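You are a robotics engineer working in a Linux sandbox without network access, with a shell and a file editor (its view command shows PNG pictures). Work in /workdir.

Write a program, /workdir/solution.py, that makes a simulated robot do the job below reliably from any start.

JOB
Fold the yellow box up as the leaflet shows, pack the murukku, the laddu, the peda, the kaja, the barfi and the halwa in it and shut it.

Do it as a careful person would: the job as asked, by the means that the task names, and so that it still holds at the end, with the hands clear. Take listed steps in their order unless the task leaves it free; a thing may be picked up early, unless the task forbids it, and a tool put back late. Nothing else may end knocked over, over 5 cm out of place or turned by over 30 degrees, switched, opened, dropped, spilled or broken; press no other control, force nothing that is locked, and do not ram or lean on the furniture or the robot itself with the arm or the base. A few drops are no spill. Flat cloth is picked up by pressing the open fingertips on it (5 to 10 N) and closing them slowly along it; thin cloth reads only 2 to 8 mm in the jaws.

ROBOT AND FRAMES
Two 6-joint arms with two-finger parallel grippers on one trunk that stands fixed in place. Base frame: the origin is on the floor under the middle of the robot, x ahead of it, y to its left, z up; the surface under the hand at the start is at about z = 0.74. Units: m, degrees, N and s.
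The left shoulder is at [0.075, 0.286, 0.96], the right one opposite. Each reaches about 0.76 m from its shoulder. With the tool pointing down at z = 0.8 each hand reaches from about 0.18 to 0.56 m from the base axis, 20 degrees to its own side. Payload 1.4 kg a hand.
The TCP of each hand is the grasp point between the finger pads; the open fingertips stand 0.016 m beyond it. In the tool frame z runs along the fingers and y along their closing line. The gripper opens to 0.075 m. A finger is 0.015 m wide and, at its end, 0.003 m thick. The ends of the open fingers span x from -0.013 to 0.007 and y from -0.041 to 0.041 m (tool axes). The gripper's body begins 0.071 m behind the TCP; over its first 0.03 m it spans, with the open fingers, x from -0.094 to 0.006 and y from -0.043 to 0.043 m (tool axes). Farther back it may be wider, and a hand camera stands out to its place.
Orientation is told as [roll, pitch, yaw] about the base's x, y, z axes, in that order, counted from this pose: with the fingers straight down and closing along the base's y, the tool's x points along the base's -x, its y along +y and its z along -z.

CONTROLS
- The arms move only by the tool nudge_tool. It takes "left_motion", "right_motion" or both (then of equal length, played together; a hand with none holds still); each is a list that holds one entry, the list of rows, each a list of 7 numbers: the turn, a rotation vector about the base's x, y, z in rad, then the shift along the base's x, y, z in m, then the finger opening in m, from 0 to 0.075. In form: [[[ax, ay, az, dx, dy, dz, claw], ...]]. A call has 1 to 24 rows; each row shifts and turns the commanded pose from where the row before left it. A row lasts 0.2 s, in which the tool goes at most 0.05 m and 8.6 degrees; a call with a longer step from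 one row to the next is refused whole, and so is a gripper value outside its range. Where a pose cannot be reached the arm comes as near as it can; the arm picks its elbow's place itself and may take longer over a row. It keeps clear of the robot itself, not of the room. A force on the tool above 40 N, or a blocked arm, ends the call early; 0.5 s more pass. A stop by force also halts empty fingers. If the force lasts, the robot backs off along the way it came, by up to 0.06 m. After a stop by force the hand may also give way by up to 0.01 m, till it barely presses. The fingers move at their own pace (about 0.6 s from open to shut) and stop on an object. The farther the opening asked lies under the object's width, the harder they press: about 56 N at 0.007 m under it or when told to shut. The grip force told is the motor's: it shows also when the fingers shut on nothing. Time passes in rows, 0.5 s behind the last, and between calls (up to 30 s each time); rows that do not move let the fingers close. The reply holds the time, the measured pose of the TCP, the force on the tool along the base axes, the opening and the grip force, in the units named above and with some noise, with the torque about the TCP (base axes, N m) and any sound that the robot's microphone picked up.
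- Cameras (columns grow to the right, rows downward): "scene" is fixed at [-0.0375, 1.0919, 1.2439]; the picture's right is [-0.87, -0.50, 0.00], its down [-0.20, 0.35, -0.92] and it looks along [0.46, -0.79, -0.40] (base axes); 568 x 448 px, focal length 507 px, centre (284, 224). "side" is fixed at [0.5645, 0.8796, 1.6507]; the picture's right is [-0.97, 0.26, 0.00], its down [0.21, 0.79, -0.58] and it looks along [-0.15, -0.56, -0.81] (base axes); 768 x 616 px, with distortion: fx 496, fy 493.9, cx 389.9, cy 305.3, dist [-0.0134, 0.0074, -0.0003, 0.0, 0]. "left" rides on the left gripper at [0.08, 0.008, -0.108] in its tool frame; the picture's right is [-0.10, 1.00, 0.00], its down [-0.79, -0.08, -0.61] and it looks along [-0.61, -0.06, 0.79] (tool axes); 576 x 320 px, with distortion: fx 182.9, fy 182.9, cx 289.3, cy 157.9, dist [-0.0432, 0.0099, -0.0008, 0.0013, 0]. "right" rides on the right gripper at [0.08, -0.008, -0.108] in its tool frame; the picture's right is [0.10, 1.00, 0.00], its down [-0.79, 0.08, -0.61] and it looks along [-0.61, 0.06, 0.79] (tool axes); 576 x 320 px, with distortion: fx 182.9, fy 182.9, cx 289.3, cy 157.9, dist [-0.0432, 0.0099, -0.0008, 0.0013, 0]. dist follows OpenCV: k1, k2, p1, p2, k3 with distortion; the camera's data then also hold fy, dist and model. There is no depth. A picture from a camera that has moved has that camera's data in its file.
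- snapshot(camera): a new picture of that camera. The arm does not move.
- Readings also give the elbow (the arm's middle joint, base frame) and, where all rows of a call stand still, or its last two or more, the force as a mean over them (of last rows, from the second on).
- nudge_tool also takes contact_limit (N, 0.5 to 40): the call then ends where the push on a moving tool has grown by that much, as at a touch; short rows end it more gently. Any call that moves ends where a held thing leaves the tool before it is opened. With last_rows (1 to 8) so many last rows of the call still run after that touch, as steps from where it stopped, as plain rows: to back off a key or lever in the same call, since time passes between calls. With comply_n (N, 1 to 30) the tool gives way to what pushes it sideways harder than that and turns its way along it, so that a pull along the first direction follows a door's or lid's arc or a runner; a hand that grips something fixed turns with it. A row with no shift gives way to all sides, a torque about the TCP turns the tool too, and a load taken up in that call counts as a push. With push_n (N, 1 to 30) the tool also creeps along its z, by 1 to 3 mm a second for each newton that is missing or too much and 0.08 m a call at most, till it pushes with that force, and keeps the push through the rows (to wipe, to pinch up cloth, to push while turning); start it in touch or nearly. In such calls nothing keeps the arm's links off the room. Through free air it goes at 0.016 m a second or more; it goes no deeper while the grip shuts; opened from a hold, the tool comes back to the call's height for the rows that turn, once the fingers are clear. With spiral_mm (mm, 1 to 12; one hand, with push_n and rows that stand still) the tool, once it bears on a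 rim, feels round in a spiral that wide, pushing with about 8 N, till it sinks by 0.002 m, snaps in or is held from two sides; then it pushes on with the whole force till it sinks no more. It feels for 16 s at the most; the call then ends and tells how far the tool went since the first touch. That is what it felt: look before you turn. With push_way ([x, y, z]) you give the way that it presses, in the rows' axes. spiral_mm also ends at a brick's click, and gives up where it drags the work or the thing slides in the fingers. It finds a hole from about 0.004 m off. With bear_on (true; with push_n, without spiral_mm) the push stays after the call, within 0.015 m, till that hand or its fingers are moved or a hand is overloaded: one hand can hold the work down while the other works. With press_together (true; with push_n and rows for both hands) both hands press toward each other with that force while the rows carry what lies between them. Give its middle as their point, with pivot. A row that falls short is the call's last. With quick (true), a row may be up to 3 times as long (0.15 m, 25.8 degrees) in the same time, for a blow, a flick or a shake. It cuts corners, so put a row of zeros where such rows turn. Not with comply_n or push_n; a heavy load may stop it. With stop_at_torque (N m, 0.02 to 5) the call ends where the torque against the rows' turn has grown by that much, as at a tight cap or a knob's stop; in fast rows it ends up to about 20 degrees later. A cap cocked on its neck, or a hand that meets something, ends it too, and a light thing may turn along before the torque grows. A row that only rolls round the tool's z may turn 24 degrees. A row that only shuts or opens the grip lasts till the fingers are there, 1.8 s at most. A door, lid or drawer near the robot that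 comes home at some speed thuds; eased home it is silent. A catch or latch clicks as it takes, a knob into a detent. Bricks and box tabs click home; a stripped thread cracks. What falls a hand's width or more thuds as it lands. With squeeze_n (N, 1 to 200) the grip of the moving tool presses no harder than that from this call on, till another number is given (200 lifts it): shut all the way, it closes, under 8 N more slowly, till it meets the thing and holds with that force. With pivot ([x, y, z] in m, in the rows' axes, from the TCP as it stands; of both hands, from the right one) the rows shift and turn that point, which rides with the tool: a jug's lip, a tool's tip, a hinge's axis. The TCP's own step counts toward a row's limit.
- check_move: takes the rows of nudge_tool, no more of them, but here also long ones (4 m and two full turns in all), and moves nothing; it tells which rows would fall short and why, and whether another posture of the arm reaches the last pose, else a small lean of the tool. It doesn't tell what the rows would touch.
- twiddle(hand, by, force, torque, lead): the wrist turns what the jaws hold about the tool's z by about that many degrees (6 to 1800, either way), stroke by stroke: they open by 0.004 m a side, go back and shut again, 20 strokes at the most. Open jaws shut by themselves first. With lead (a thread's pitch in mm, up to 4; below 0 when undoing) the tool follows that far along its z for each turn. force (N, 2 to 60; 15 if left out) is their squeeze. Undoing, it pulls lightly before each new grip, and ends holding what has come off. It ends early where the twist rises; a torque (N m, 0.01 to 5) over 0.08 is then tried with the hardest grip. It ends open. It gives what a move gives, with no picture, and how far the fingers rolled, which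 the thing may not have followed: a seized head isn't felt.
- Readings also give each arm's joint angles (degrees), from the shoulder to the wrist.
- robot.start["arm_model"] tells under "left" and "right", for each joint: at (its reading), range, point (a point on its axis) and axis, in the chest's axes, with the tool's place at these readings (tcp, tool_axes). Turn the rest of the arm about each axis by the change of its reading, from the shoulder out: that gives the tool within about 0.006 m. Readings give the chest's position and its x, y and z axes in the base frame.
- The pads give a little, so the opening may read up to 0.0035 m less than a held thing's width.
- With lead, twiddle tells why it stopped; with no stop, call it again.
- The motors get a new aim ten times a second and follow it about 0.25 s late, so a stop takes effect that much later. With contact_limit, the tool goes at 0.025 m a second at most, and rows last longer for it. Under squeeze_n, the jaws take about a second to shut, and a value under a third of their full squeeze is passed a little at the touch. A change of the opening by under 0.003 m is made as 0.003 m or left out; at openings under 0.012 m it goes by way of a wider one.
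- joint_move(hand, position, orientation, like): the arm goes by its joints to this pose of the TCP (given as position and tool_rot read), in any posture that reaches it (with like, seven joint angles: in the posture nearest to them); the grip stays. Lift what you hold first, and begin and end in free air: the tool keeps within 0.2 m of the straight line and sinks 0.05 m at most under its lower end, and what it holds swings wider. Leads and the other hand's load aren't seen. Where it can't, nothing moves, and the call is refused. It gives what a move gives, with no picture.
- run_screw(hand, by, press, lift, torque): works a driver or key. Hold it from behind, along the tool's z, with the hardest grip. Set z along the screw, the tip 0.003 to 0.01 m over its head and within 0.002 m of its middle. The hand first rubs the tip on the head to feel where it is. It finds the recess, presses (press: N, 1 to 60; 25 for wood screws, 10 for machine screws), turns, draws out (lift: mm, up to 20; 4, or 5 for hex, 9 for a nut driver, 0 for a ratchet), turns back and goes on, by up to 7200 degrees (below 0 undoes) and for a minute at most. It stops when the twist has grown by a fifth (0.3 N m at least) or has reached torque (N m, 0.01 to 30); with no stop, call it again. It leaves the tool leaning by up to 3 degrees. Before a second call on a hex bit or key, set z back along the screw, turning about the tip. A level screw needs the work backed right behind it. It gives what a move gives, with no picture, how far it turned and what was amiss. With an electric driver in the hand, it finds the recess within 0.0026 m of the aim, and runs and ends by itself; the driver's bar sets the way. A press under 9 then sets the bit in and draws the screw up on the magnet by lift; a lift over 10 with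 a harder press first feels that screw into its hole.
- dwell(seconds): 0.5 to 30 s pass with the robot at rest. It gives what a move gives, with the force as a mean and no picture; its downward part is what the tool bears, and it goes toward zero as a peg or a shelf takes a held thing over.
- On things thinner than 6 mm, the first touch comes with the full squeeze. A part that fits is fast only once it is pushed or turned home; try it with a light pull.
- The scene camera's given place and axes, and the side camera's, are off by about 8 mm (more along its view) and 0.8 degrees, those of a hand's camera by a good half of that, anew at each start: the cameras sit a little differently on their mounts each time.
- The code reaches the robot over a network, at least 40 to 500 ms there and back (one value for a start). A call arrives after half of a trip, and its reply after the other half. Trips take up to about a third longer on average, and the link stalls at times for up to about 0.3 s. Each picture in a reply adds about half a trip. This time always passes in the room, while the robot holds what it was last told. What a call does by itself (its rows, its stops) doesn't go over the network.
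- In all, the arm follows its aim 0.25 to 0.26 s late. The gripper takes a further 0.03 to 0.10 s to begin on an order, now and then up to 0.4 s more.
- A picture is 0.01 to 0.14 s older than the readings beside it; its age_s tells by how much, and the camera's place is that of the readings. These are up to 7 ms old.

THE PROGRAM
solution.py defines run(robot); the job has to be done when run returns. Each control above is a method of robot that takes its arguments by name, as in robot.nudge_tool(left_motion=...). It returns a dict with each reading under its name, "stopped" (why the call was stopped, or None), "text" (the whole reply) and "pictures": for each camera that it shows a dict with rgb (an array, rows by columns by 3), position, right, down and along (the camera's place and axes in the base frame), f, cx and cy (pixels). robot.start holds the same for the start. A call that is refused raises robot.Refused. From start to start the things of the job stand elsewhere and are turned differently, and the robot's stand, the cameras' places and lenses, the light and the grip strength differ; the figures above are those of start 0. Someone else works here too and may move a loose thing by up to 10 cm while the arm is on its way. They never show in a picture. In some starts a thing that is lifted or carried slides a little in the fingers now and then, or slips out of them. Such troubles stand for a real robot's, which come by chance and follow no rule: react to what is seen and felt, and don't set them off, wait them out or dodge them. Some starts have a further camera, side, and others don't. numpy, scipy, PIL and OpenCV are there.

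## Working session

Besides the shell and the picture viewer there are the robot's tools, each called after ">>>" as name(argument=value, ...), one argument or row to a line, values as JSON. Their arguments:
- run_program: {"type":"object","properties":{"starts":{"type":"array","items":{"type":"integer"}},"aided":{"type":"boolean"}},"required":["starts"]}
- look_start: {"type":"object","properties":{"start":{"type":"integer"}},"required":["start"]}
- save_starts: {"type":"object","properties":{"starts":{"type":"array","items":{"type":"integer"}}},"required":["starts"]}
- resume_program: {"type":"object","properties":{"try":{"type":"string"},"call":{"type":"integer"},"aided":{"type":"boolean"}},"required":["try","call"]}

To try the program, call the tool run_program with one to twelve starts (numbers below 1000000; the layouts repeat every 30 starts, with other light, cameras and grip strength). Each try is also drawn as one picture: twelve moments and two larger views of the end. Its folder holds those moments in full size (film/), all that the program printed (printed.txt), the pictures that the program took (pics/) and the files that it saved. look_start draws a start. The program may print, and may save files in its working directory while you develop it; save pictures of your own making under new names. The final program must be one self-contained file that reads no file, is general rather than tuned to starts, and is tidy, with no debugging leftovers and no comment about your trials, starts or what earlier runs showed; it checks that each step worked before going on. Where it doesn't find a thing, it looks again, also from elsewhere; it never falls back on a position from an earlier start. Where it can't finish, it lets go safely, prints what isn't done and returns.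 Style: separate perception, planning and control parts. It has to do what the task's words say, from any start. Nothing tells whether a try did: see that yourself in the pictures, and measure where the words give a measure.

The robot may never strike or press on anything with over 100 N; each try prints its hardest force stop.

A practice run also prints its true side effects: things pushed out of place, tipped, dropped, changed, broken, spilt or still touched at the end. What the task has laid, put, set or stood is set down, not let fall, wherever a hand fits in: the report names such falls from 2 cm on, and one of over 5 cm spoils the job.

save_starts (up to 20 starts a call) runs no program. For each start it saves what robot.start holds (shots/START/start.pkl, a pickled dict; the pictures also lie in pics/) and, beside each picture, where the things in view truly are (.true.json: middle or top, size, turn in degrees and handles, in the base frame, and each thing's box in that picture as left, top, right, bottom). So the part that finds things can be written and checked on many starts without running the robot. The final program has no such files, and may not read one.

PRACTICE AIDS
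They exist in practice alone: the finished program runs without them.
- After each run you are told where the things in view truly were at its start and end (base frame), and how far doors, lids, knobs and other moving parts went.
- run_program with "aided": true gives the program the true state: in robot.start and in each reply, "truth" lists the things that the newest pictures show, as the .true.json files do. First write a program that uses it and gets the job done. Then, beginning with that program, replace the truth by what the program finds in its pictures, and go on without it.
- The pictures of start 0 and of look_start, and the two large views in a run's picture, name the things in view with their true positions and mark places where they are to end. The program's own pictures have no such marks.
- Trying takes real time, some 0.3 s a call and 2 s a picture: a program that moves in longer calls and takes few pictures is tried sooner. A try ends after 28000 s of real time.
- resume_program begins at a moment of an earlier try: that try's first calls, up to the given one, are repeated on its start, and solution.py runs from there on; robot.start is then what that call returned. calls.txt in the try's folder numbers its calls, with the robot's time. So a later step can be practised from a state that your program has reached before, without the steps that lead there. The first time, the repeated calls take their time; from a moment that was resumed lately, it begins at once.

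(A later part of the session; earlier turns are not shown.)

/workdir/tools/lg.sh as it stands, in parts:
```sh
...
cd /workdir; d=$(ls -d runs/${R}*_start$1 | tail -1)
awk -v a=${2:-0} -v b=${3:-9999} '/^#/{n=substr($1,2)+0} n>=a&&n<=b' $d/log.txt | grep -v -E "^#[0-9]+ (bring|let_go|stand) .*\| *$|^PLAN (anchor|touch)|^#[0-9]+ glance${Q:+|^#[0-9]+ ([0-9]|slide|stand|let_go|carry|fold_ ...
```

```bash
cd /workdir; cat tools/lg.sh; for s in 31 33 35 37 38 40 41 48 50 51 56; do echo "== $s"; R=076 tools/lg.sh $s 0 210 200 | grep -B1 -A1 "^#[0-9]* 1[0-9]/32 t6.5" | grep -v "^--" | sed -e 's/raise_side//' -e 's/ [lr][fb]e=[-0-9]*//g' | cut -c1-130; done
```

```text
#!/bin/bash
# lg.sh START [from] [to] [width] : newest log of a start without idle lines (R=049 picks a run; Q=1 drops follow steps' routine lines)
cd /workdir; d=$(ls -d runs/${R}*_start$1 | tail -1)
awk -v a=${2:-0} -v b=${3:-9999} '/^#/{n=substr($1,2)+0} n>=a&&n<=b' $d/log.txt | grep -v -E "^#[0-9]+ (bring|let_go|stand) .*\| *$|^PLAN (anchor|touch)|^#[0-9]+ glance${Q:+|^#[0-9]+ ([0-9]|slide|stand|let_go|carry|fold_ear|bring|raise_side|pick|put|bite|tip_over)}" | sed 's/ | *$//; s/-0,/0,/g' | cut -c1-${4:-150}
== 31
#67  l -15,25,5 e 1,-1,-1 F 1,9,16 r -15,-152,2 e -4,0,0 F 4,-6,2 | 374,245,-2 rs=3
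#68 13/32 t6.5 r -15,-151,11 e 18,75,66 F -1,0,1 | 373,238,-2 rs=0
#69  l -15,25,5 e -2,-8,-1 F -1,-4,10 r -15,-168,76 e -4,1,-2 F 0,2,-1
#80  l 10,25,5 e -1,0,-1 F 0,8,18 r -15,-152,2 e -4,0,0 F 3,-7,0 | rs=3
#81 13/32 t6.5 r -15,-151,11 e -5,4,1 F -1,-9,-4 | rs=16
#82 28/32 t6.3 r -15,-147,24 e -2,10,11 F 0,-8,-1 | 372,238,-2 rs=45
#123  l -15,152,2 e -1,-2,0 F 1,11,3 r -40,-25,5 e 1,1,1 F -1,-12,18 | 372,241,-2 ls=3
#124 13/32 t6.5 l -15,151,11 e 5,-5,0 F 0,12,-2 | 374,236,-4 ls=12 rs=90
#125 27/32 t6.4 l -15,147,23 e 6,-6,-1 F 0,9,-3 | ls=25
== 33
#49  l -15,25,5 e -4,3,0 F -2,10,17 r -15,-152,3 e -5,1,0 F 3,-9,2 | rs=4
#50 13/32 t6.5 r -15,-151,11 e -4,5,7 F -1,-10,-3 | 368,189,8 rs=22
#51 32/32 t5.4 r -15,-145,27 e -2,4,3 F 1,-8,-1 | rs=36
#111  l -15,152,2 e -1,-2,-1 F 1,12,2 r 10,-25,5 e -5,1,1 F -2,-10,17 | ls=3
#112 13/32 t6.5 l -15,151,11 e -1,0,1 F -1,15,-3 | ls=16
#113 27/32 t6.4 l -15,147,23 e -1,-1,-1 F 0,9,-2 | ls=28
== 35
#47  l -75,25,5 e -1,-1,0 F 0,8,14 r -50,-152,2 e -5,3,-1 F 1,-10,1 | rs=3
#48 13/32 t6.5 r -50,-151,11 e 22,83,54 F 1,1,0 | rs=0
#49  l -75,25,5 e -1,-1,0 F 0,-2,11 r -50,-168,65 e 6,7,6 F 2,1,-1
#60  l -75,25,5 e -1,-2,0 F 0,6,12 r -50,-152,2 e -5,2,-1 F 1,-9,1 | rs=4
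#61 13/32 t6.5 r -50,-151,11 e -3,6,3 F 0,-10,-4 | rs=19
#62 31/32 t5.9 r -50,-145,26 e -2,5,0 F 1,-7,-3 | rs=33
#112  l -15,152,2 e 0,-2,1 F 2,12,3 r -40,-25,5 e -2,1,-1 F 0,-8,11 | ls=3
#113 13/32 t6.5 l -15,151,11 e 5,-23,5 F 1,8,-4 | 376,112,-1 ls=18
#114  l -15,168,16 e -1,-1,1 F 0,-1,-2 r -40,-25,5 e 1,6,-1 F -1,3,12 | ls=3
== 37
#48  l -25,25,5 e -1,1,-1 F 0,11,16 r -50,-152,3 e -6,-1,0 F 2,-9,3 | rs=4
#49 13/32 t6.5 r -50,-151,11 e -5,3,1 F 0,-8,-5 | rs=15
#50 27/32 t6.4 r -50,-147,23 e -4,2,1 F 1,-10,-1 | rs=29
#96  l -15,152,2 e 0,-2,0 F 2,10,1 r -40,-25,5 e 0,0,0 F -1,-12,16 | ls=4
#97 13/32 t6.5 l -15,151,11 e 4,-5,3 F 0,11,-4 | 375,186,-1 ls=16
#98 30/32 t6.0 l -15,146,25 e 5,-6,-1 F 1,8,-4 | 375,184,-1 ls=29
== 38
#36  l 10,25,5 e -3,-2,0 F -2,9,16 r -15,-152,2 e -2,1,0 F 3,-10,2 | 361,55,-6 rs=4
#37 13/32 t6.5 r -15,-151,11 e -2,3,5 F 0,-11,-3 | rs=20
#38 32/32 t5.8 r -15,-145,27 e -1,4,1 F 0,-8,-2 | rs=34
#87  l -15,152,3 e -2,-1,-1 F 2,12,1 r -15,-25,5 e 0,-1,-1 F 0,-8,12 | ls=4
#88 13/32 t6.5 l -15,151,11 e -1,-2,2 F 0,13,-2 | 360,53,-6 ls=18
#89 29/32 t6.1 l -15,146,25 e -1,-5,0 F 0,9,-1 | 360,52,-6 ls=31
== 40
#48  l -25,25,5 e -1,-1,0 F 1,9,16 r -50,-152,2 e -3,-1,2 F 4,-8,4 | rs=3
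#49 13/32 t6.5 r -50,-151,11 e -3,2,1 F 0,-9,-4 | rs=13
#50 28/32 t6.3 r -50,-147,23 e -6,1,-3 F 0,-9,-4 | 385,252,4 rs=22
#101  l -15,152,2 e 2,-2,-1 F 2,10,4 r -40,-25,5 e 6,-9,1 F 1,-9,17 | 385,252,4 ls=3
#102 13/32 t6.5 l -15,151,11 e 3,-1,-1 F 0,13,-3 | 385,252,3 ls=13
#103 25/32 t6.6 l -15,148,21 e 4,-2,-2 F 0,12,-2 | ls=22
== 41
#52  l -15,25,5 e -1,0,0 F -1,9,14 r -15,-152,2 e -2,-1,0 F 3,-10,2 | rs=3
#53 13/32 t6.5 r -15,-151,11 e 0,2,2 F 1,-10,-4 | rs=16
#54 29/32 t6.1 r -15,-146,24 e 0,2,1 F 1,-10,-2 | rs=32
#100  l -15,152,2 e -1,-5,0 F 2,11,3 r -15,-25,5 e -1,0,-1 F 0,-10,14 | ls=3
#101 13/32 t6.5 l -15,151,11 e 1,-4,2 F 0,14,-4 | ls=15
#102 29/32 t6.1 l -15,146,24 e 0,-5,-1 F -1,10,-2 | ls=28
== 48
#50  l 10,25,4 e -1,0,0 F 0,9,17 r -15,-152,2 e -4,-1,1 F 2,-7,1 | 372,243,-1 rs=4
#51 13/32 t6.5 r -15,-151,11 e -4,3,0 F -1,-8,-4 | rs=14
#52 27/32 t6.4 r -15,-147,23 e -2,4,5 F 0,-9,0 | rs=34
#110  l -15,152,2 e 0,-4,-1 F 1,10,2 r -40,-25,6 e -1,2,4 F -1,-12,18 | ls=2
#111 13/32 t6.5 l -15,151,11 e -5,-72,9 F 0,1,-1 | 372,247,-2 ls=0 rs=95
#112  l -15,168,20 e -7,-6,-2 F -1,-1,-1 r -40,-25,6 e -3,11,1 F 1,4,12 | 372,249,-2
#121  l -15,152,2 e 1,-4,-1 F 2,10,3 r -15,-25,6 e -6,1,1 F 0,-12,18 | ls=3
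#122 13/32 t6.5 l -15,151,11 e 3,-3,0 F -2,14,-3 | ls=10
#123 26/32 t6.5 l -15,147,22 e -12,-52,0 F 2,1,-1 | 372,256,-2 ls=0
#133  l -15,152,2 e 1,-4,-1 F 1,10,3 r 10,-25,6 e -5,1,0 F 1,-8,18 | ls=2
#134 13/32 t6.5 l -15,151,11 e 6,-3,1 F -1,14,-2 | ls=11
#135 28/32 t6.3 l -15,147,23 e -13,-50,0 F 1,0,-1 | 372,262,-2 ls=0
#147  l -15,152,2 e 2,-4,-1 F 1,10,4 r -15,-25,6 e -5,1,1 F 1,-10,19 | 372,263,-2 ls=2
#148 13/32 t6.5 l -15,151,11 e 6,-2,1 F -1,15,-3 | 372,262,-2 ls=11
#149 27/32 t6.4 l -15,147,23 e -11,-51,-1 F 3,1,0 | 372,270,-2 ls=0
#161  l -15,152,2 e 7,-5,0 F 2,10,3 r -15,-25,7 e 2,0,3 F 0,-11,16
#162 13/32 t6.5 l -15,151,11 e 6,-37,6 F 1,1,-1 | 372,272,-2
#163  l -15,168,17 e -4,-4,-1 F -1,-2,1 r -15,-25,7 e 1,5,1 F 0,0,10 | 371,275,-2
#199  l -15,152,2 e 3,-3,-1 F 0,10,6 r 10,-25,6 e -1,0,1 F -1,-10,18 | 366,245,-1 ls=3
#200 13/32 t6.5 l -15,151,11 e 4,-1,-3 F -2,13,-2 | 367,245,-1 ls=8
#201 23/32 t6.9 l -15,148,19 e -10,-52,0 F 1,0,-2 | 366,253,-1 ls=0
== 50
#37  l -15,25,5 e 0,-1,0 F 1,9,16 r -15,-152,2 e -1,0,1 F 3,-8,1 | rs=4
#38 13/32 t6.5 r -15,-151,11 e -1,5,8 F -1,-7,-6 | rs=22
#39 32/32 t5.3 r -15,-145,27 e 0,10,10 F 1,-8,-1 | rs=47
#99  l -15,152,2 e -1,-2,-1 F 1,11,3 r -15,-25,6 e -1,-4,1 F -1,-10,18 | ls=4
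#100 13/32 t6.5 l -15,151,11 e 0,-1,0 F -2,13,-4 | ls=14
#101 26/32 t6.5 l -15,147,22 e 0,-2,-1 F 0,11,-2 | ls=26
== 51
#51  l -50,25,5 e 0,1,-1 F 0,8,15 r -50,-152,2 e -5,0,-1 F 2,-10,1 | rs=3
#52 13/32 t6.5 r -50,-151,11 e -4,2,5 F 2,-13,-2 | rs=20
#53 32/32 t5.8 r -50,-145,27 e -3,3,0 F 1,-9,-2 | rs=34
#100  l -15,152,2 e -2,-5,1 F 1,10,2 r -40,-25,5 e -2,-3,-1 F 1,-9,14 | ls=3
#101 13/32 t6.5 l -15,151,11 e 1,-4,2 F 0,15,-4 | 373,85,4 ls=14
#102 29/32 t6.1 l -15,146,24 e 1,-5,-1 F 0,10,-2 | ls=27
== 56
#49  l -40,25,5 e -3,3,-1 F -3,11,17 r -15,-152,2 e -2,-1,1 F 2,-10,2 | rs=4
#50 13/32 t6.5 r -15,-151,11 e 1,1,8 F 0,-13,-2 | rs=22
#51 32/32 t5.4 r -15,-145,27 e 1,0,0 F 0,-9,-2 | rs=31
#96  l -15,152,2 e -2,-3,-1 F 2,11,1 r -15,-25,5 e -2,-1,-1 F 1,-9,13 | ls=4
#97 13/32 t6.5 l -15,151,11 e 0,-3,4 F -1,12,-3 | ls=19
#98 31/32 t5.9 l -15,145,26 e 0,-5,2 F 0,9,-2 | ls=35
```

```bash
cd /workdir; sed -n '/^def fit_box/,/^def patches/p' src/b_see.py; sed -n '/^class Arm/,/^class Box/p' src/a_base.py; grep -n "def leaning" -A8 src/a_base.py; grep -n "def finger_corners" -A16 src/a_base.py
```

```text
def fit_box(views, box, spreads, reaches, chosen=None, calibrate=False):
    """Fit the box's pose, the hinges that are given a spread and, if asked, the arms' errors to the pictures.

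    Gives the box and, for each edge sample, how often it should have shown and how often it did.
    """
    chosen = np.ones(len(Box.OWNERS), bool) if chosen is None else chosen
    arms = list(dict.fromkeys(view.arm for view in views)) if calibrate else []
    scale, start = np.r_[0.03, 0.03, 10.0, list(spreads.values())], box
    moved = np.transpose([np.ones(len(chosen))] * 3 + [Box.moved_by((name,)) for name in spreads])
    state = np.concatenate([0.0 * scale] + [(arm.errors - Arm.ERROR_MEAN) / Arm.ERROR_SPREAD for arm in arms]
                           + [view.wobble / WOBBLE for view in views])
    own, *slots = np.split(np.arange(len(state)), np.cumsum([len(scale)] + [17] * len(arms) + [6] * (len(views) - 1)))
    slots, sways = dict(zip(arms + views, slots)), {}
    for view in views:
        sways[view] = np.zeros((len(state), 6))
        sways[view][slots[view]] = twists(functools.partial(view.camera, view.arm.errors), view.wobble, WOBBLE)
        if calibrate:
            sways[view][slots[view.arm]] = twists(functools.partial(view.camera, wobble=view.wobble), view.arm.errors, Arm.ERROR_SPREAD)
    for reach in reaches:
        motions = np.r_[twists(lambda move: shift(*move[:2]) @ box.pose @ turn(Z, move[2]), np.zeros(3), scale[:3]),
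                        np.reshape([twists(lambda angle: box.frame(name, angle[0]), np.zeros(1), [spread]) for name, spread in spreads.items()], (-1, 6))]
        slopes, misses, due, shown = [], [], np.zeros(len(chosen)), np.zeros(len(chosen))
        for view in views:
            samples, points, across, offsets = match_edges(view, box, chosen, reach)
            pulls = np.c_[across, cross(points, across)] / norm(across)[:, None] ** 2
            slope = -pulls @ sways[view].T
            slope[:, own] = pulls @ motions.T * moved[samples]
            slopes.append(slope[np.isfinite(offsets)])
            misses.append(offsets[np.isfinite(offsets)])
            due[samples] += 1
            shown[samples] += np.abs(offsets) < 2.0
        slopes, misses, noise = np.concatenate(slopes), np.concatenate(misses), max(0.5, reach / 6)
        step = np.zeros(len(state))
        for width in (4.0, 3.0, 2.0, 1.0, 1.0, 1.0):
            weighted = slopes.T / (1.0 + ((misses - slopes @ step) / (noise * width)) ** 2) / (2.0 * noise) ** 2
            step = np.linalg.solve(weighted @ slopes + np.eye(len(state)), weighted @ misses - state)
        state = state + step
        x, y, yaw, *folds = state[own] * scale
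        box = Box(shift(x, y) @ start.pose @ turn(Z, yaw), start.angles | {name: start.angles[name] + fold for name, fold in zip(spreads, folds)})
        for arm in arms:
            arm.errors = Arm.ERROR_MEAN + Arm.ERROR_SPREAD * state[slots[arm]]
        for view in views:
            view.wobble = WOBBLE * state[slots[view]]
            view.settle()
    return box, due, shown


def search_box(views, box, chosen, reach):
    """The box's pose on a coarse grid round the one given that fits the pictures best."""
    chosen = chosen & (np.arange(len(chosen)) % 6 == 0)
    for step, count, slack in ((0.02, int(reach / 0.02), 12.0), (0.007, 3, 5.0)):
        x, y, yaw = grid(*[step * np.arange(-count, count + 1)] * 2, 350.0 * step * np.arange(-4, 5))
        poses = shift(x, y) @ box.pose @ turn(Z, yaw)
        box = box.at(poses[sum(outline_votes(view, box.at(poses), chosen, slack) for view in views).argmax()])
    return box


def search_angles(views, box, doubt):
    """The box with that row of a doubt's angles which fits the pictures best."""
    telling = Box.moved_by(doubt) & Box.moved_by(("left side", "right side", "tuck flap")) & (Box.SAMPLES[:, 1] > 0.01)
    return max((box.folded(dict(zip(doubt, row))) for row in zip(*doubt.values())),
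               key=lambda shape: sum(likeness(view, shape, telling) for view in views))


def find_box(views, box, doubts):
    """Find the box near where it should be, or else anywhere about. Gives it and the share of its outline that fits.

    Each doubt gives, for some hinges, rows of angles that they may have.
    """
    doubted = [name for doubt in doubts for name in doubt]
    sure = ~Box.moved_by(doubted)
    best, top = box, 0.0
    for wide in (False, False, True, True)[::1 if doubts else 2]:
        found = fit_box(views, search_box(views, box, sure, 0.12) if wide else box, {}, (12, 8, 5, 3), sure)[0]
        for doubt in doubts:
            found = search_angles(views, found, doubt)
        box = found.at(box.pose)
        spreads = {name: 6.0 if name in doubted else 2.0 for name, angle in box.angles.items()
                   if (name in doubted or angle > 8.0) and name not in found.held()}
        found, due, shown = fit_box(views, found.folded(found.held()), spreads, (6, 4, 3, 3))
        share = shown.sum() / max(due.sum(), 70.0)
        if top == 0.0 or share > top + 0.02: find_box.log = (wide, due, shown)  # DEV
        if share > top + 0.02:
            best, top = found, share
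        if top > 0.8:
            break
    return best, top


def box_has_moved(views, box):
    """Whether pictures from close by speak against the box's pose."""
    found, due, shown = fit_box(views, box, {}, (12, 8, 5, 3))
    box_has_moved.log = (due.sum(), shown.sum(), norm(found.corners("floor") - box.corners("floor")).max() * 1000)  # DEV
    return due.sum() > 30 and (shown.sum() < 0.35 * due.sum() or norm(found.corners("floor") - box.corners("floor")).max() > 0.008)


def find_blank(views, box):
    """Find the flat blank and calibrate the arms on it. Gives the box and the share of its outline that fits."""
    box = search_box(views, box, Box.moved_by(("floor",)), 0.2)
    box, due, shown = fit_box(views, box, {}, (30, 24, 16, 10, 6, 4, 3, 3), calibrate=True)
    return box, shown.sum() / max(due.sum(), 100.0)


def patches(mask, least):
class Arm:
    """Kinematics of one arm. Its poses are those of the point between the fingertips, in tool axes."""

    JOINTS = [0, 1, 3, 4, 5, 6]
    NEUTRAL = np.array([0.0, 0.0, 90.0, 0.0, 90.0, 0.0])       # upper arm upright, the rest straight ahead
    SAG = np.array([0.0, 0.05, 0.0, 0.56, 0.6, 0.0])           # degrees that a link bends per N m
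    PLAY = np.array([0.17, 0.07, 0.0, 0.03, 0.09, 0.07])       # degrees that a link trails its motor
    STIFFNESS = np.array([80.0, 85.0, 85.0, 14.0, 12.0, 10.0])  # N m per rad
    WEIGHTS = np.array([0.0, 12.7, 8.8, 4.4, 3.4, 5.4])        # N
    # Errors: joint zeros (6), shift and tilt of the base (3 + 2), shift and turn of the camera (3 + 3).
    ERROR_MEAN = np.r_[np.zeros(10), -0.5, np.zeros(6)]
    ERROR_SPREAD = np.r_[0.3, 0.5, 0.5, 3.0, 0.6, 2.5, 0.010, 0.005, 0.005, 0.4, 0.4, [0.005] * 3, [0.35] * 3]
    # Drag: friction at no load (6, degrees), friction per load (6), share of the weight that no motor bears (1).
    DRAG_MEAN = np.r_[0.25, 0.5, 0.5, 0.6, 0.75, 0.8, [0.18] * 6, 0.05]
    DRAG_SPREAD = np.r_[[0.2] * 6, [0.06] * 6, 0.06]

    def __init__(self, description, chest):
        self.limits = np.array(description["range"], float)[self.JOINTS]
        self.zero = np.array(description["at"], float)[self.JOINTS]
        self.points = apply(chest, np.array(description["point"], float)[self.JOINTS])
        self.axes = unit(np.array(description["axis"], float)[self.JOINTS] @ chest[:3, :3].T)
        tool = shift(*description["tcp"])
        tool[:3, :3] = Rotation.from_matrix(np.array(description["tool_axes"], float).T).as_matrix()
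        self.tool = chest @ tool @ shift(z=TIP)
        self.tool, self.axes, self.points = self.chain(self.NEUTRAL)[:3]
        self.zero = self.NEUTRAL
        self.errors, self.drag = self.ERROR_MEAN, self.DRAG_MEAN
        self.eye = np.eye(4)                                       # the camera's pose in the tool

    def chain(self, q):
        """The tool's pose, the joints' axes and points on them, and each link's motion from neutral."""
        link, links = np.eye(4), []
        for joint, (axis, point) in enumerate(zip(self.axes, self.points)):
            motion = turn(axis, q[..., joint] - self.zero[joint])
            motion[..., :3, 3] = point - motion[..., :3, :3] @ point
            link = link @ motion
            links.append(link)
        links = np.stack(links, -3)
        axes = (links[..., :3, :3] @ self.axes[..., None])[..., 0]
        points = (links[..., :3, :3] @ self.points[..., None])[..., 0] + links[..., :3, 3]
        return link @ self.tool, axes, points, links

    def unchain(self, pose):
        """Joint angles for a pose, elbow up. Beyond the arm's reach the elbow's angle passes its limit."""
        base, shoulder, elbow, bend = self.points[:4]
        wrist = np.array([self.points[4, 0], *self.points[5, 1:]])
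        motion = pose @ inverse(self.tool)
        reach = apply(motion, wrist) - base
        swing = bearing(reach[..., 0], reach[..., 1])
        hand = turn(Z, -swing) @ motion
        pitch = bearing(hand[..., 0, 0], -hand[..., 2, 0])
        yaw = np.degrees(np.arcsin(np.clip(hand[..., 1, 0], -1.0, 1.0)))
        roll = bearing(hand[..., 1, 1], -hand[..., 1, 2])
        first, upper, fore, last = (v[0] - 1j * v[2] for v in (shoulder - base, elbow - shoulder, bend - elbow, wrist - bend))
        span = norm(reach[..., :2]) - 1j * reach[..., 2] - first - last * np.exp(1j * np.radians(pitch))
        cosine = (abs(span) ** 2 - abs(upper) ** 2 - abs(fore) ** 2) / (2 * abs(upper) * abs(fore))
        knee = np.arccos(np.clip(cosine, -1.0, 1.0)) - np.angle(fore / upper)
        lift = np.degrees(np.angle(span / (upper + fore * np.exp(1j * knee))))
        knee = np.degrees(knee)
        angles = np.stack([swing, lift, knee, wrap(pitch - lift - knee), yaw, roll], -1)
        return self.NEUTRAL + angles * np.sign(self.axes.sum(1))

    def angles(self, pose):
        """Like unchain, without what the small skews of the axes leave over."""
        q = self.unchain(pose)
        return q + wrap(q - self.unchain(self.chain(q)[0]))

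    def load(self, q):
        """The torque of the arm's own weight on each joint."""
        pose, axes, points = self.chain(q)[:3]
        centres = np.concatenate([(points[..., :3, :] + points[..., 1:4, :]) / 2, points[..., 4:, :],
                                  apply(pose, [[-0.044, 0.0, -0.101]])], -2)
        beyond = np.triu(np.ones((6, 6))) * self.WEIGHTS
        return (axes * cross(beyond @ centres - beyond.sum(1)[:, None] * points, -Z)).sum(-1)

    def torques(self, q, force):
        pose, axes, points = self.chain(q)[:3]
        return (cross(axes, pose[..., None, :3, 3] - points) * np.asarray(force)[..., None, :]).sum(-1)

    def give(self, q, force):
        """How far the command has to lie beyond q for the fingertips to push with this force."""
        torques = self.torques(q, force)
        return np.degrees(torques / self.STIFFNESS) + self.SAG * torques

    def drag_terms(self, q, way, force):
        """How far each joint trails its command, per unit of each of the figures in DRAG_MEAN."""
        load, degrees = self.load(q), np.degrees(1.0 / self.STIFFNESS)
        return np.c_[np.diag(way), np.diag(way * np.abs(load - self.torques(q, force)) * degrees), -load * degrees]

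    def mount(self, errors):
        return shift(*(self.points[0] + errors[6:9])) @ turn_by([*errors[9:11], 0.0]) @ shift(*-self.points[0])

    def pose(self, q, way=0.0, errors=None):
        """The true pose when the motors read q, having last turned that way."""
        errors = self.errors if errors is None else errors
        return self.mount(errors) @ self.chain(q + errors[:6] + self.SAG * self.load(q) - self.PLAY * way)[0]

    def camera(self, q, way=0.0, errors=None):
        """The true pose of the hand's camera."""
        errors = self.errors if errors is None else errors
        return self.pose(q, way, errors) @ placed(turn_by(errors[14:]) @ self.eye, self.eye[:3, 3] + errors[11:14])

    def solve(self, pose):
        """What the motors read when the tool truly has this pose."""
        q = self.angles(inverse(self.mount(self.errors)) @ pose) - self.errors[:6]
        return q - self.SAG * self.load(q)

    def room(self, q):
        """Degrees left to the nearest joint limit."""
        return np.minimum(q - self.limits[:, 0], self.limits[:, 1] - q).min(-1)


CARD = 0.003        # thickness of the card


def side_of(name):
    return 1 if name.startswith("left") else -1


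def mirrored(half):
    return half + [(r, -t) for r, t in half[::-1]]


def pattern():
    """The blank in mm. For each panel: its parent, its hinge's place, the way it points, and its outline.

    The box's x runs from the front wall to the lid. A panel's own x runs out from its hinge, its y along
    the hinge and its z out of its inner face.
    """
    panels = {
        "floor": (None, 0.0, 0.0, 0, mirrored([(-85.0, -95.0), (85.0, -95.0)])),
        "front wall": ("floor", -86.6, 0.0, 180, mirrored([(0.0, -96.0), (50.9, -96.0)])),
        "wall top": ("front wall", -137.5, 0.0, 180, mirrored([(0.0, -94.2), (6.8, -94.2)])),
        "inner wall": ("wall top", -144.3, 0.0, 180, mirrored(
            [(0.0, -94.2), (50.0, -91.5), (50.0, -72.0), (52.9, -71.0), (52.9, -37.0), (50.0, -36.0)])),
        "back wall": ("floor", 86.8, 0.0, 0, mirrored([(0.0, -96.0), (50.7, -96.0)])),
        "lid": ("back wall", 137.5, 0.0, 0, mirrored([(0.0, -92.2), (164.5, -92.2)])),
        "tuck flap": ("lid", 302.0, 0.0, 0, mirrored([(0.0, -87.7), (43.0, -75.7)])),
    }
    ear = [(0.0, 3.0), (60.0, 3.0), (60.0, 39.5), (40.5, 49.8), (0.0, 49.8)]
    wing = [(0.0, 7.2), (1.8, 7.2), (16.3, 14.0), (32.3, 32.5), (43.1, 55.5), (43.1, 141.5), (0.0, 158.2)]
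    for name, side in (("left", 1), ("right", -1)):
        panels[name + " side"] = ("floor", 0.0, side * 96.5, side * 90, mirrored([(0.0, -85.0), (51.5, -85.0)]))
        panels[name + " front ear"] = (name + " side", -83.0, side * 96.5, 180, [(r, -side * t) for r, t in ear])
        panels[name + " back ear"] = (name + " side", 83.0, side * 96.5, 0, [(r, side * t) for r, t in ear])
        panels[name + " wing"] = ("lid", 137.5, side * 92.2, side * 90, [(r, -side * t) for r, t in wing])
    return panels


def edge_samples(step=7.0):
    """Points along the flaps' outlines: the panel's number, the place and the way out of the panel."""
    samples = []
    for number, (*_, outline) in list(enumerate(pattern().values()))[1:]:
        outline = np.array(outline)
        for start, end in zip(outline, np.roll(outline, -1, 0)):
            out, count = unit((end - start)[::-1] * [1, -1]), int(norm(end - start) / step)
            out *= np.sign(out @ (start - outline.mean(0)))
            samples += [(number, *(start + (end - start) * (k + 0.5) / count) / 1000, *out) for k in range(count)]
    return np.array(samples)


class Box:
```

```bash
cd /workdir; grep -n "def leaning" -A6 src/*.py | cut -c1-220; grep -n "def finger_corners" -A14 src/*.py | cut -c1-220; sed -n '/^class DevRig/,/^class DevJob/p' dev/devtools.py | cut -c1-260; sed -n '/^def setup/,$p' dev/devtools.py | cut -c1-220
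```

```text
src/c_plan.py:102:def leaning(ahead=0.0, left=0.0, yaw=0.0):
src/c_plan.py-103-    """Tool axes with the fingers pointing down, and ahead and to the left by these angles."""
src/c_plan.py-104-    return turn(X, left) @ turn(-Y, ahead) @ turn(Z, yaw) @ DOWN
src/c_plan.py-105-
src/c_plan.py-106-
src/c_plan.py-107-def tilted(pose, angle):
src/c_plan.py-108-    """The box's pose when it is tilted back over the foot of its front wall."""
src/c_plan.py:116:def finger_corners(height):
src/c_plan.py-117-    """The corners of the shut fingers at some height above the point between their tips."""
src/c_plan.py-118-    x, y = grid((-1.0, 1.0), (-1.0, 1.0))
src/c_plan.py-119-    height = np.asarray(height)[..., None] + 0.0 * x
src/c_plan.py-120-    return np.stack([0.006 * x - 0.65 * height * (x < 0.0), y * (0.004 + 0.2 * height), -height], -1)
src/c_plan.py-121-
src/c_plan.py-122-
src/c_plan.py-123-def bulge(axes, way, height=0.0):
src/c_plan.py-124-    """How far the shut fingers stand out that way from the point between their tips, at some height above it."""
src/c_plan.py-125-    return ((np.asarray(way)[..., None, :] @ axes[..., :3, :3]) * finger_corners(height)).sum(-1).max(-1)[..., None]
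src/c_plan.py-126-
src/c_plan.py-127-
src/c_plan.py-128-class Options:
src/c_plan.py-129-    """Ways in which a hand could do one thing: paths of poses, rated by the free space round them."""
src/c_plan.py-130-
class DevRig(Rig):
    tag = ''; job = None; verbose = False
    def play(s, rest=1, squeeze=FIRM):
        moving = [h for h in s.hands if h.rows]; tag = s.tag or sys._getframe(1).f_code.co_name; s.tag = ''
        try: Rig.play(s, rest, squeeze)
        except Failure as e: s.robot.say(f'#{s.robot.n} STOP {tag}', str(e)[:200], s.robot.angles()); raise
        I = inverse(s.job.frame); txt = ''
        for h in moving:
            a, b = I @ h.goal(), I @ h.pose()
            txt += f" {h.name[0]} {fmt(a[:3,3]*1000)} e {fmt((b-a)[:3,3]*1000)} F {fmt(I[:3,:3]@h.force)}" + (f" g{h.opening*1000:.0f}" if h.opening > .001 else '') + s.lag(h) * s.verbose
        s.robot.say(f"#{s.robot.n} {tag}{txt}", s.robot.angles())
    def lag(s, h):
        m = h.arm.chain(h.q)[0] @ shift(z=-TIP)
        return f" [{h.name[0]} lag {fmt(h.command - h.q, 1)} {norm((h.sent - m)[:3, 3]) * 1000:.0f}mm {norm(turn_between(m, h.sent)):.1f}deg]"
    def recover(s, rows, stopped, short):
        if stopped and 'blocked' in stopped: s.robot.say('LAG', *[s.lag(h) for h in rows])
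        Rig.recover(s, rows, stopped, short)
    def view(s, hand, reply=None):
        reply = reply or s.robot.snapshot(camera=hand.name); v = Rig.view(s, hand, reply); p = dict(reply['pictures'][hand.name]); p['rgb'] = cv2.imencode('.png', p['rgb'])[1]
        v.raw = (p, copy.copy(hand.arm), hand.way, hand.opening, s.other(hand).postures().true); return v
class DevJob(Job):
def setup(robot, state=None, cls=DevJob):
    global note
    spy = Spy(robot); note = lambda *a: a[0] != 'look' and spy.say('PLAN', *a)
    if not state: rig = DevRig(spy); job = cls(rig)
    else:
        spy.n, hands, fields, box, fixed, T = pickle.load(open('/workdir/runs/' + state, 'rb')); spy.T = T | spy.T
        rig = blank(DevRig, {'robot': spy, 'clicks': 0, 'hands': [blank(Hand, h | {'variety': 0.0, 'arm': blank(Arm, h['arm'])}) for h in hands]})
        job = cls(rig); job.__dict__.update(fields); job.box = Box(*box); job.planner.furnish(job.tray); job.planner.fixed = [blank(Block, b) for b in fixed]
    rig.job = job; return job, rig
def whole(robot, state=None, trust=False, first=0, upto=99, cls=DevJob, most=1500):
    job, rig = setup(robot, state, cls); job.trust = trust; spy = rig.robot
    for task, act, goal in ([('find', job.survey, None)] * (not state) + job.steps()[first:upto]):
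        try: job.achieve(act, goal); spy.say(f"#{spy.n} DONE {task} t={spy.last['t']:.0f} real={time.time() - spy.t0:.0f} cpu={time.process_time():.0f}")
        except Failure as e: spy.say('GAVE UP', task, e); print('GAVE UP', task, e); rig.retreat(); break
        except Exception: spy.say('CRASH', traceback.format_exc()[-700:]); print('CRASH', task); return job
        if spy.n > most: break
    with contextlib.suppress(Failure): rig.bring({h: h.parked() for h in rig.hands}, job.planner.blocks(job.box))
    return job
```

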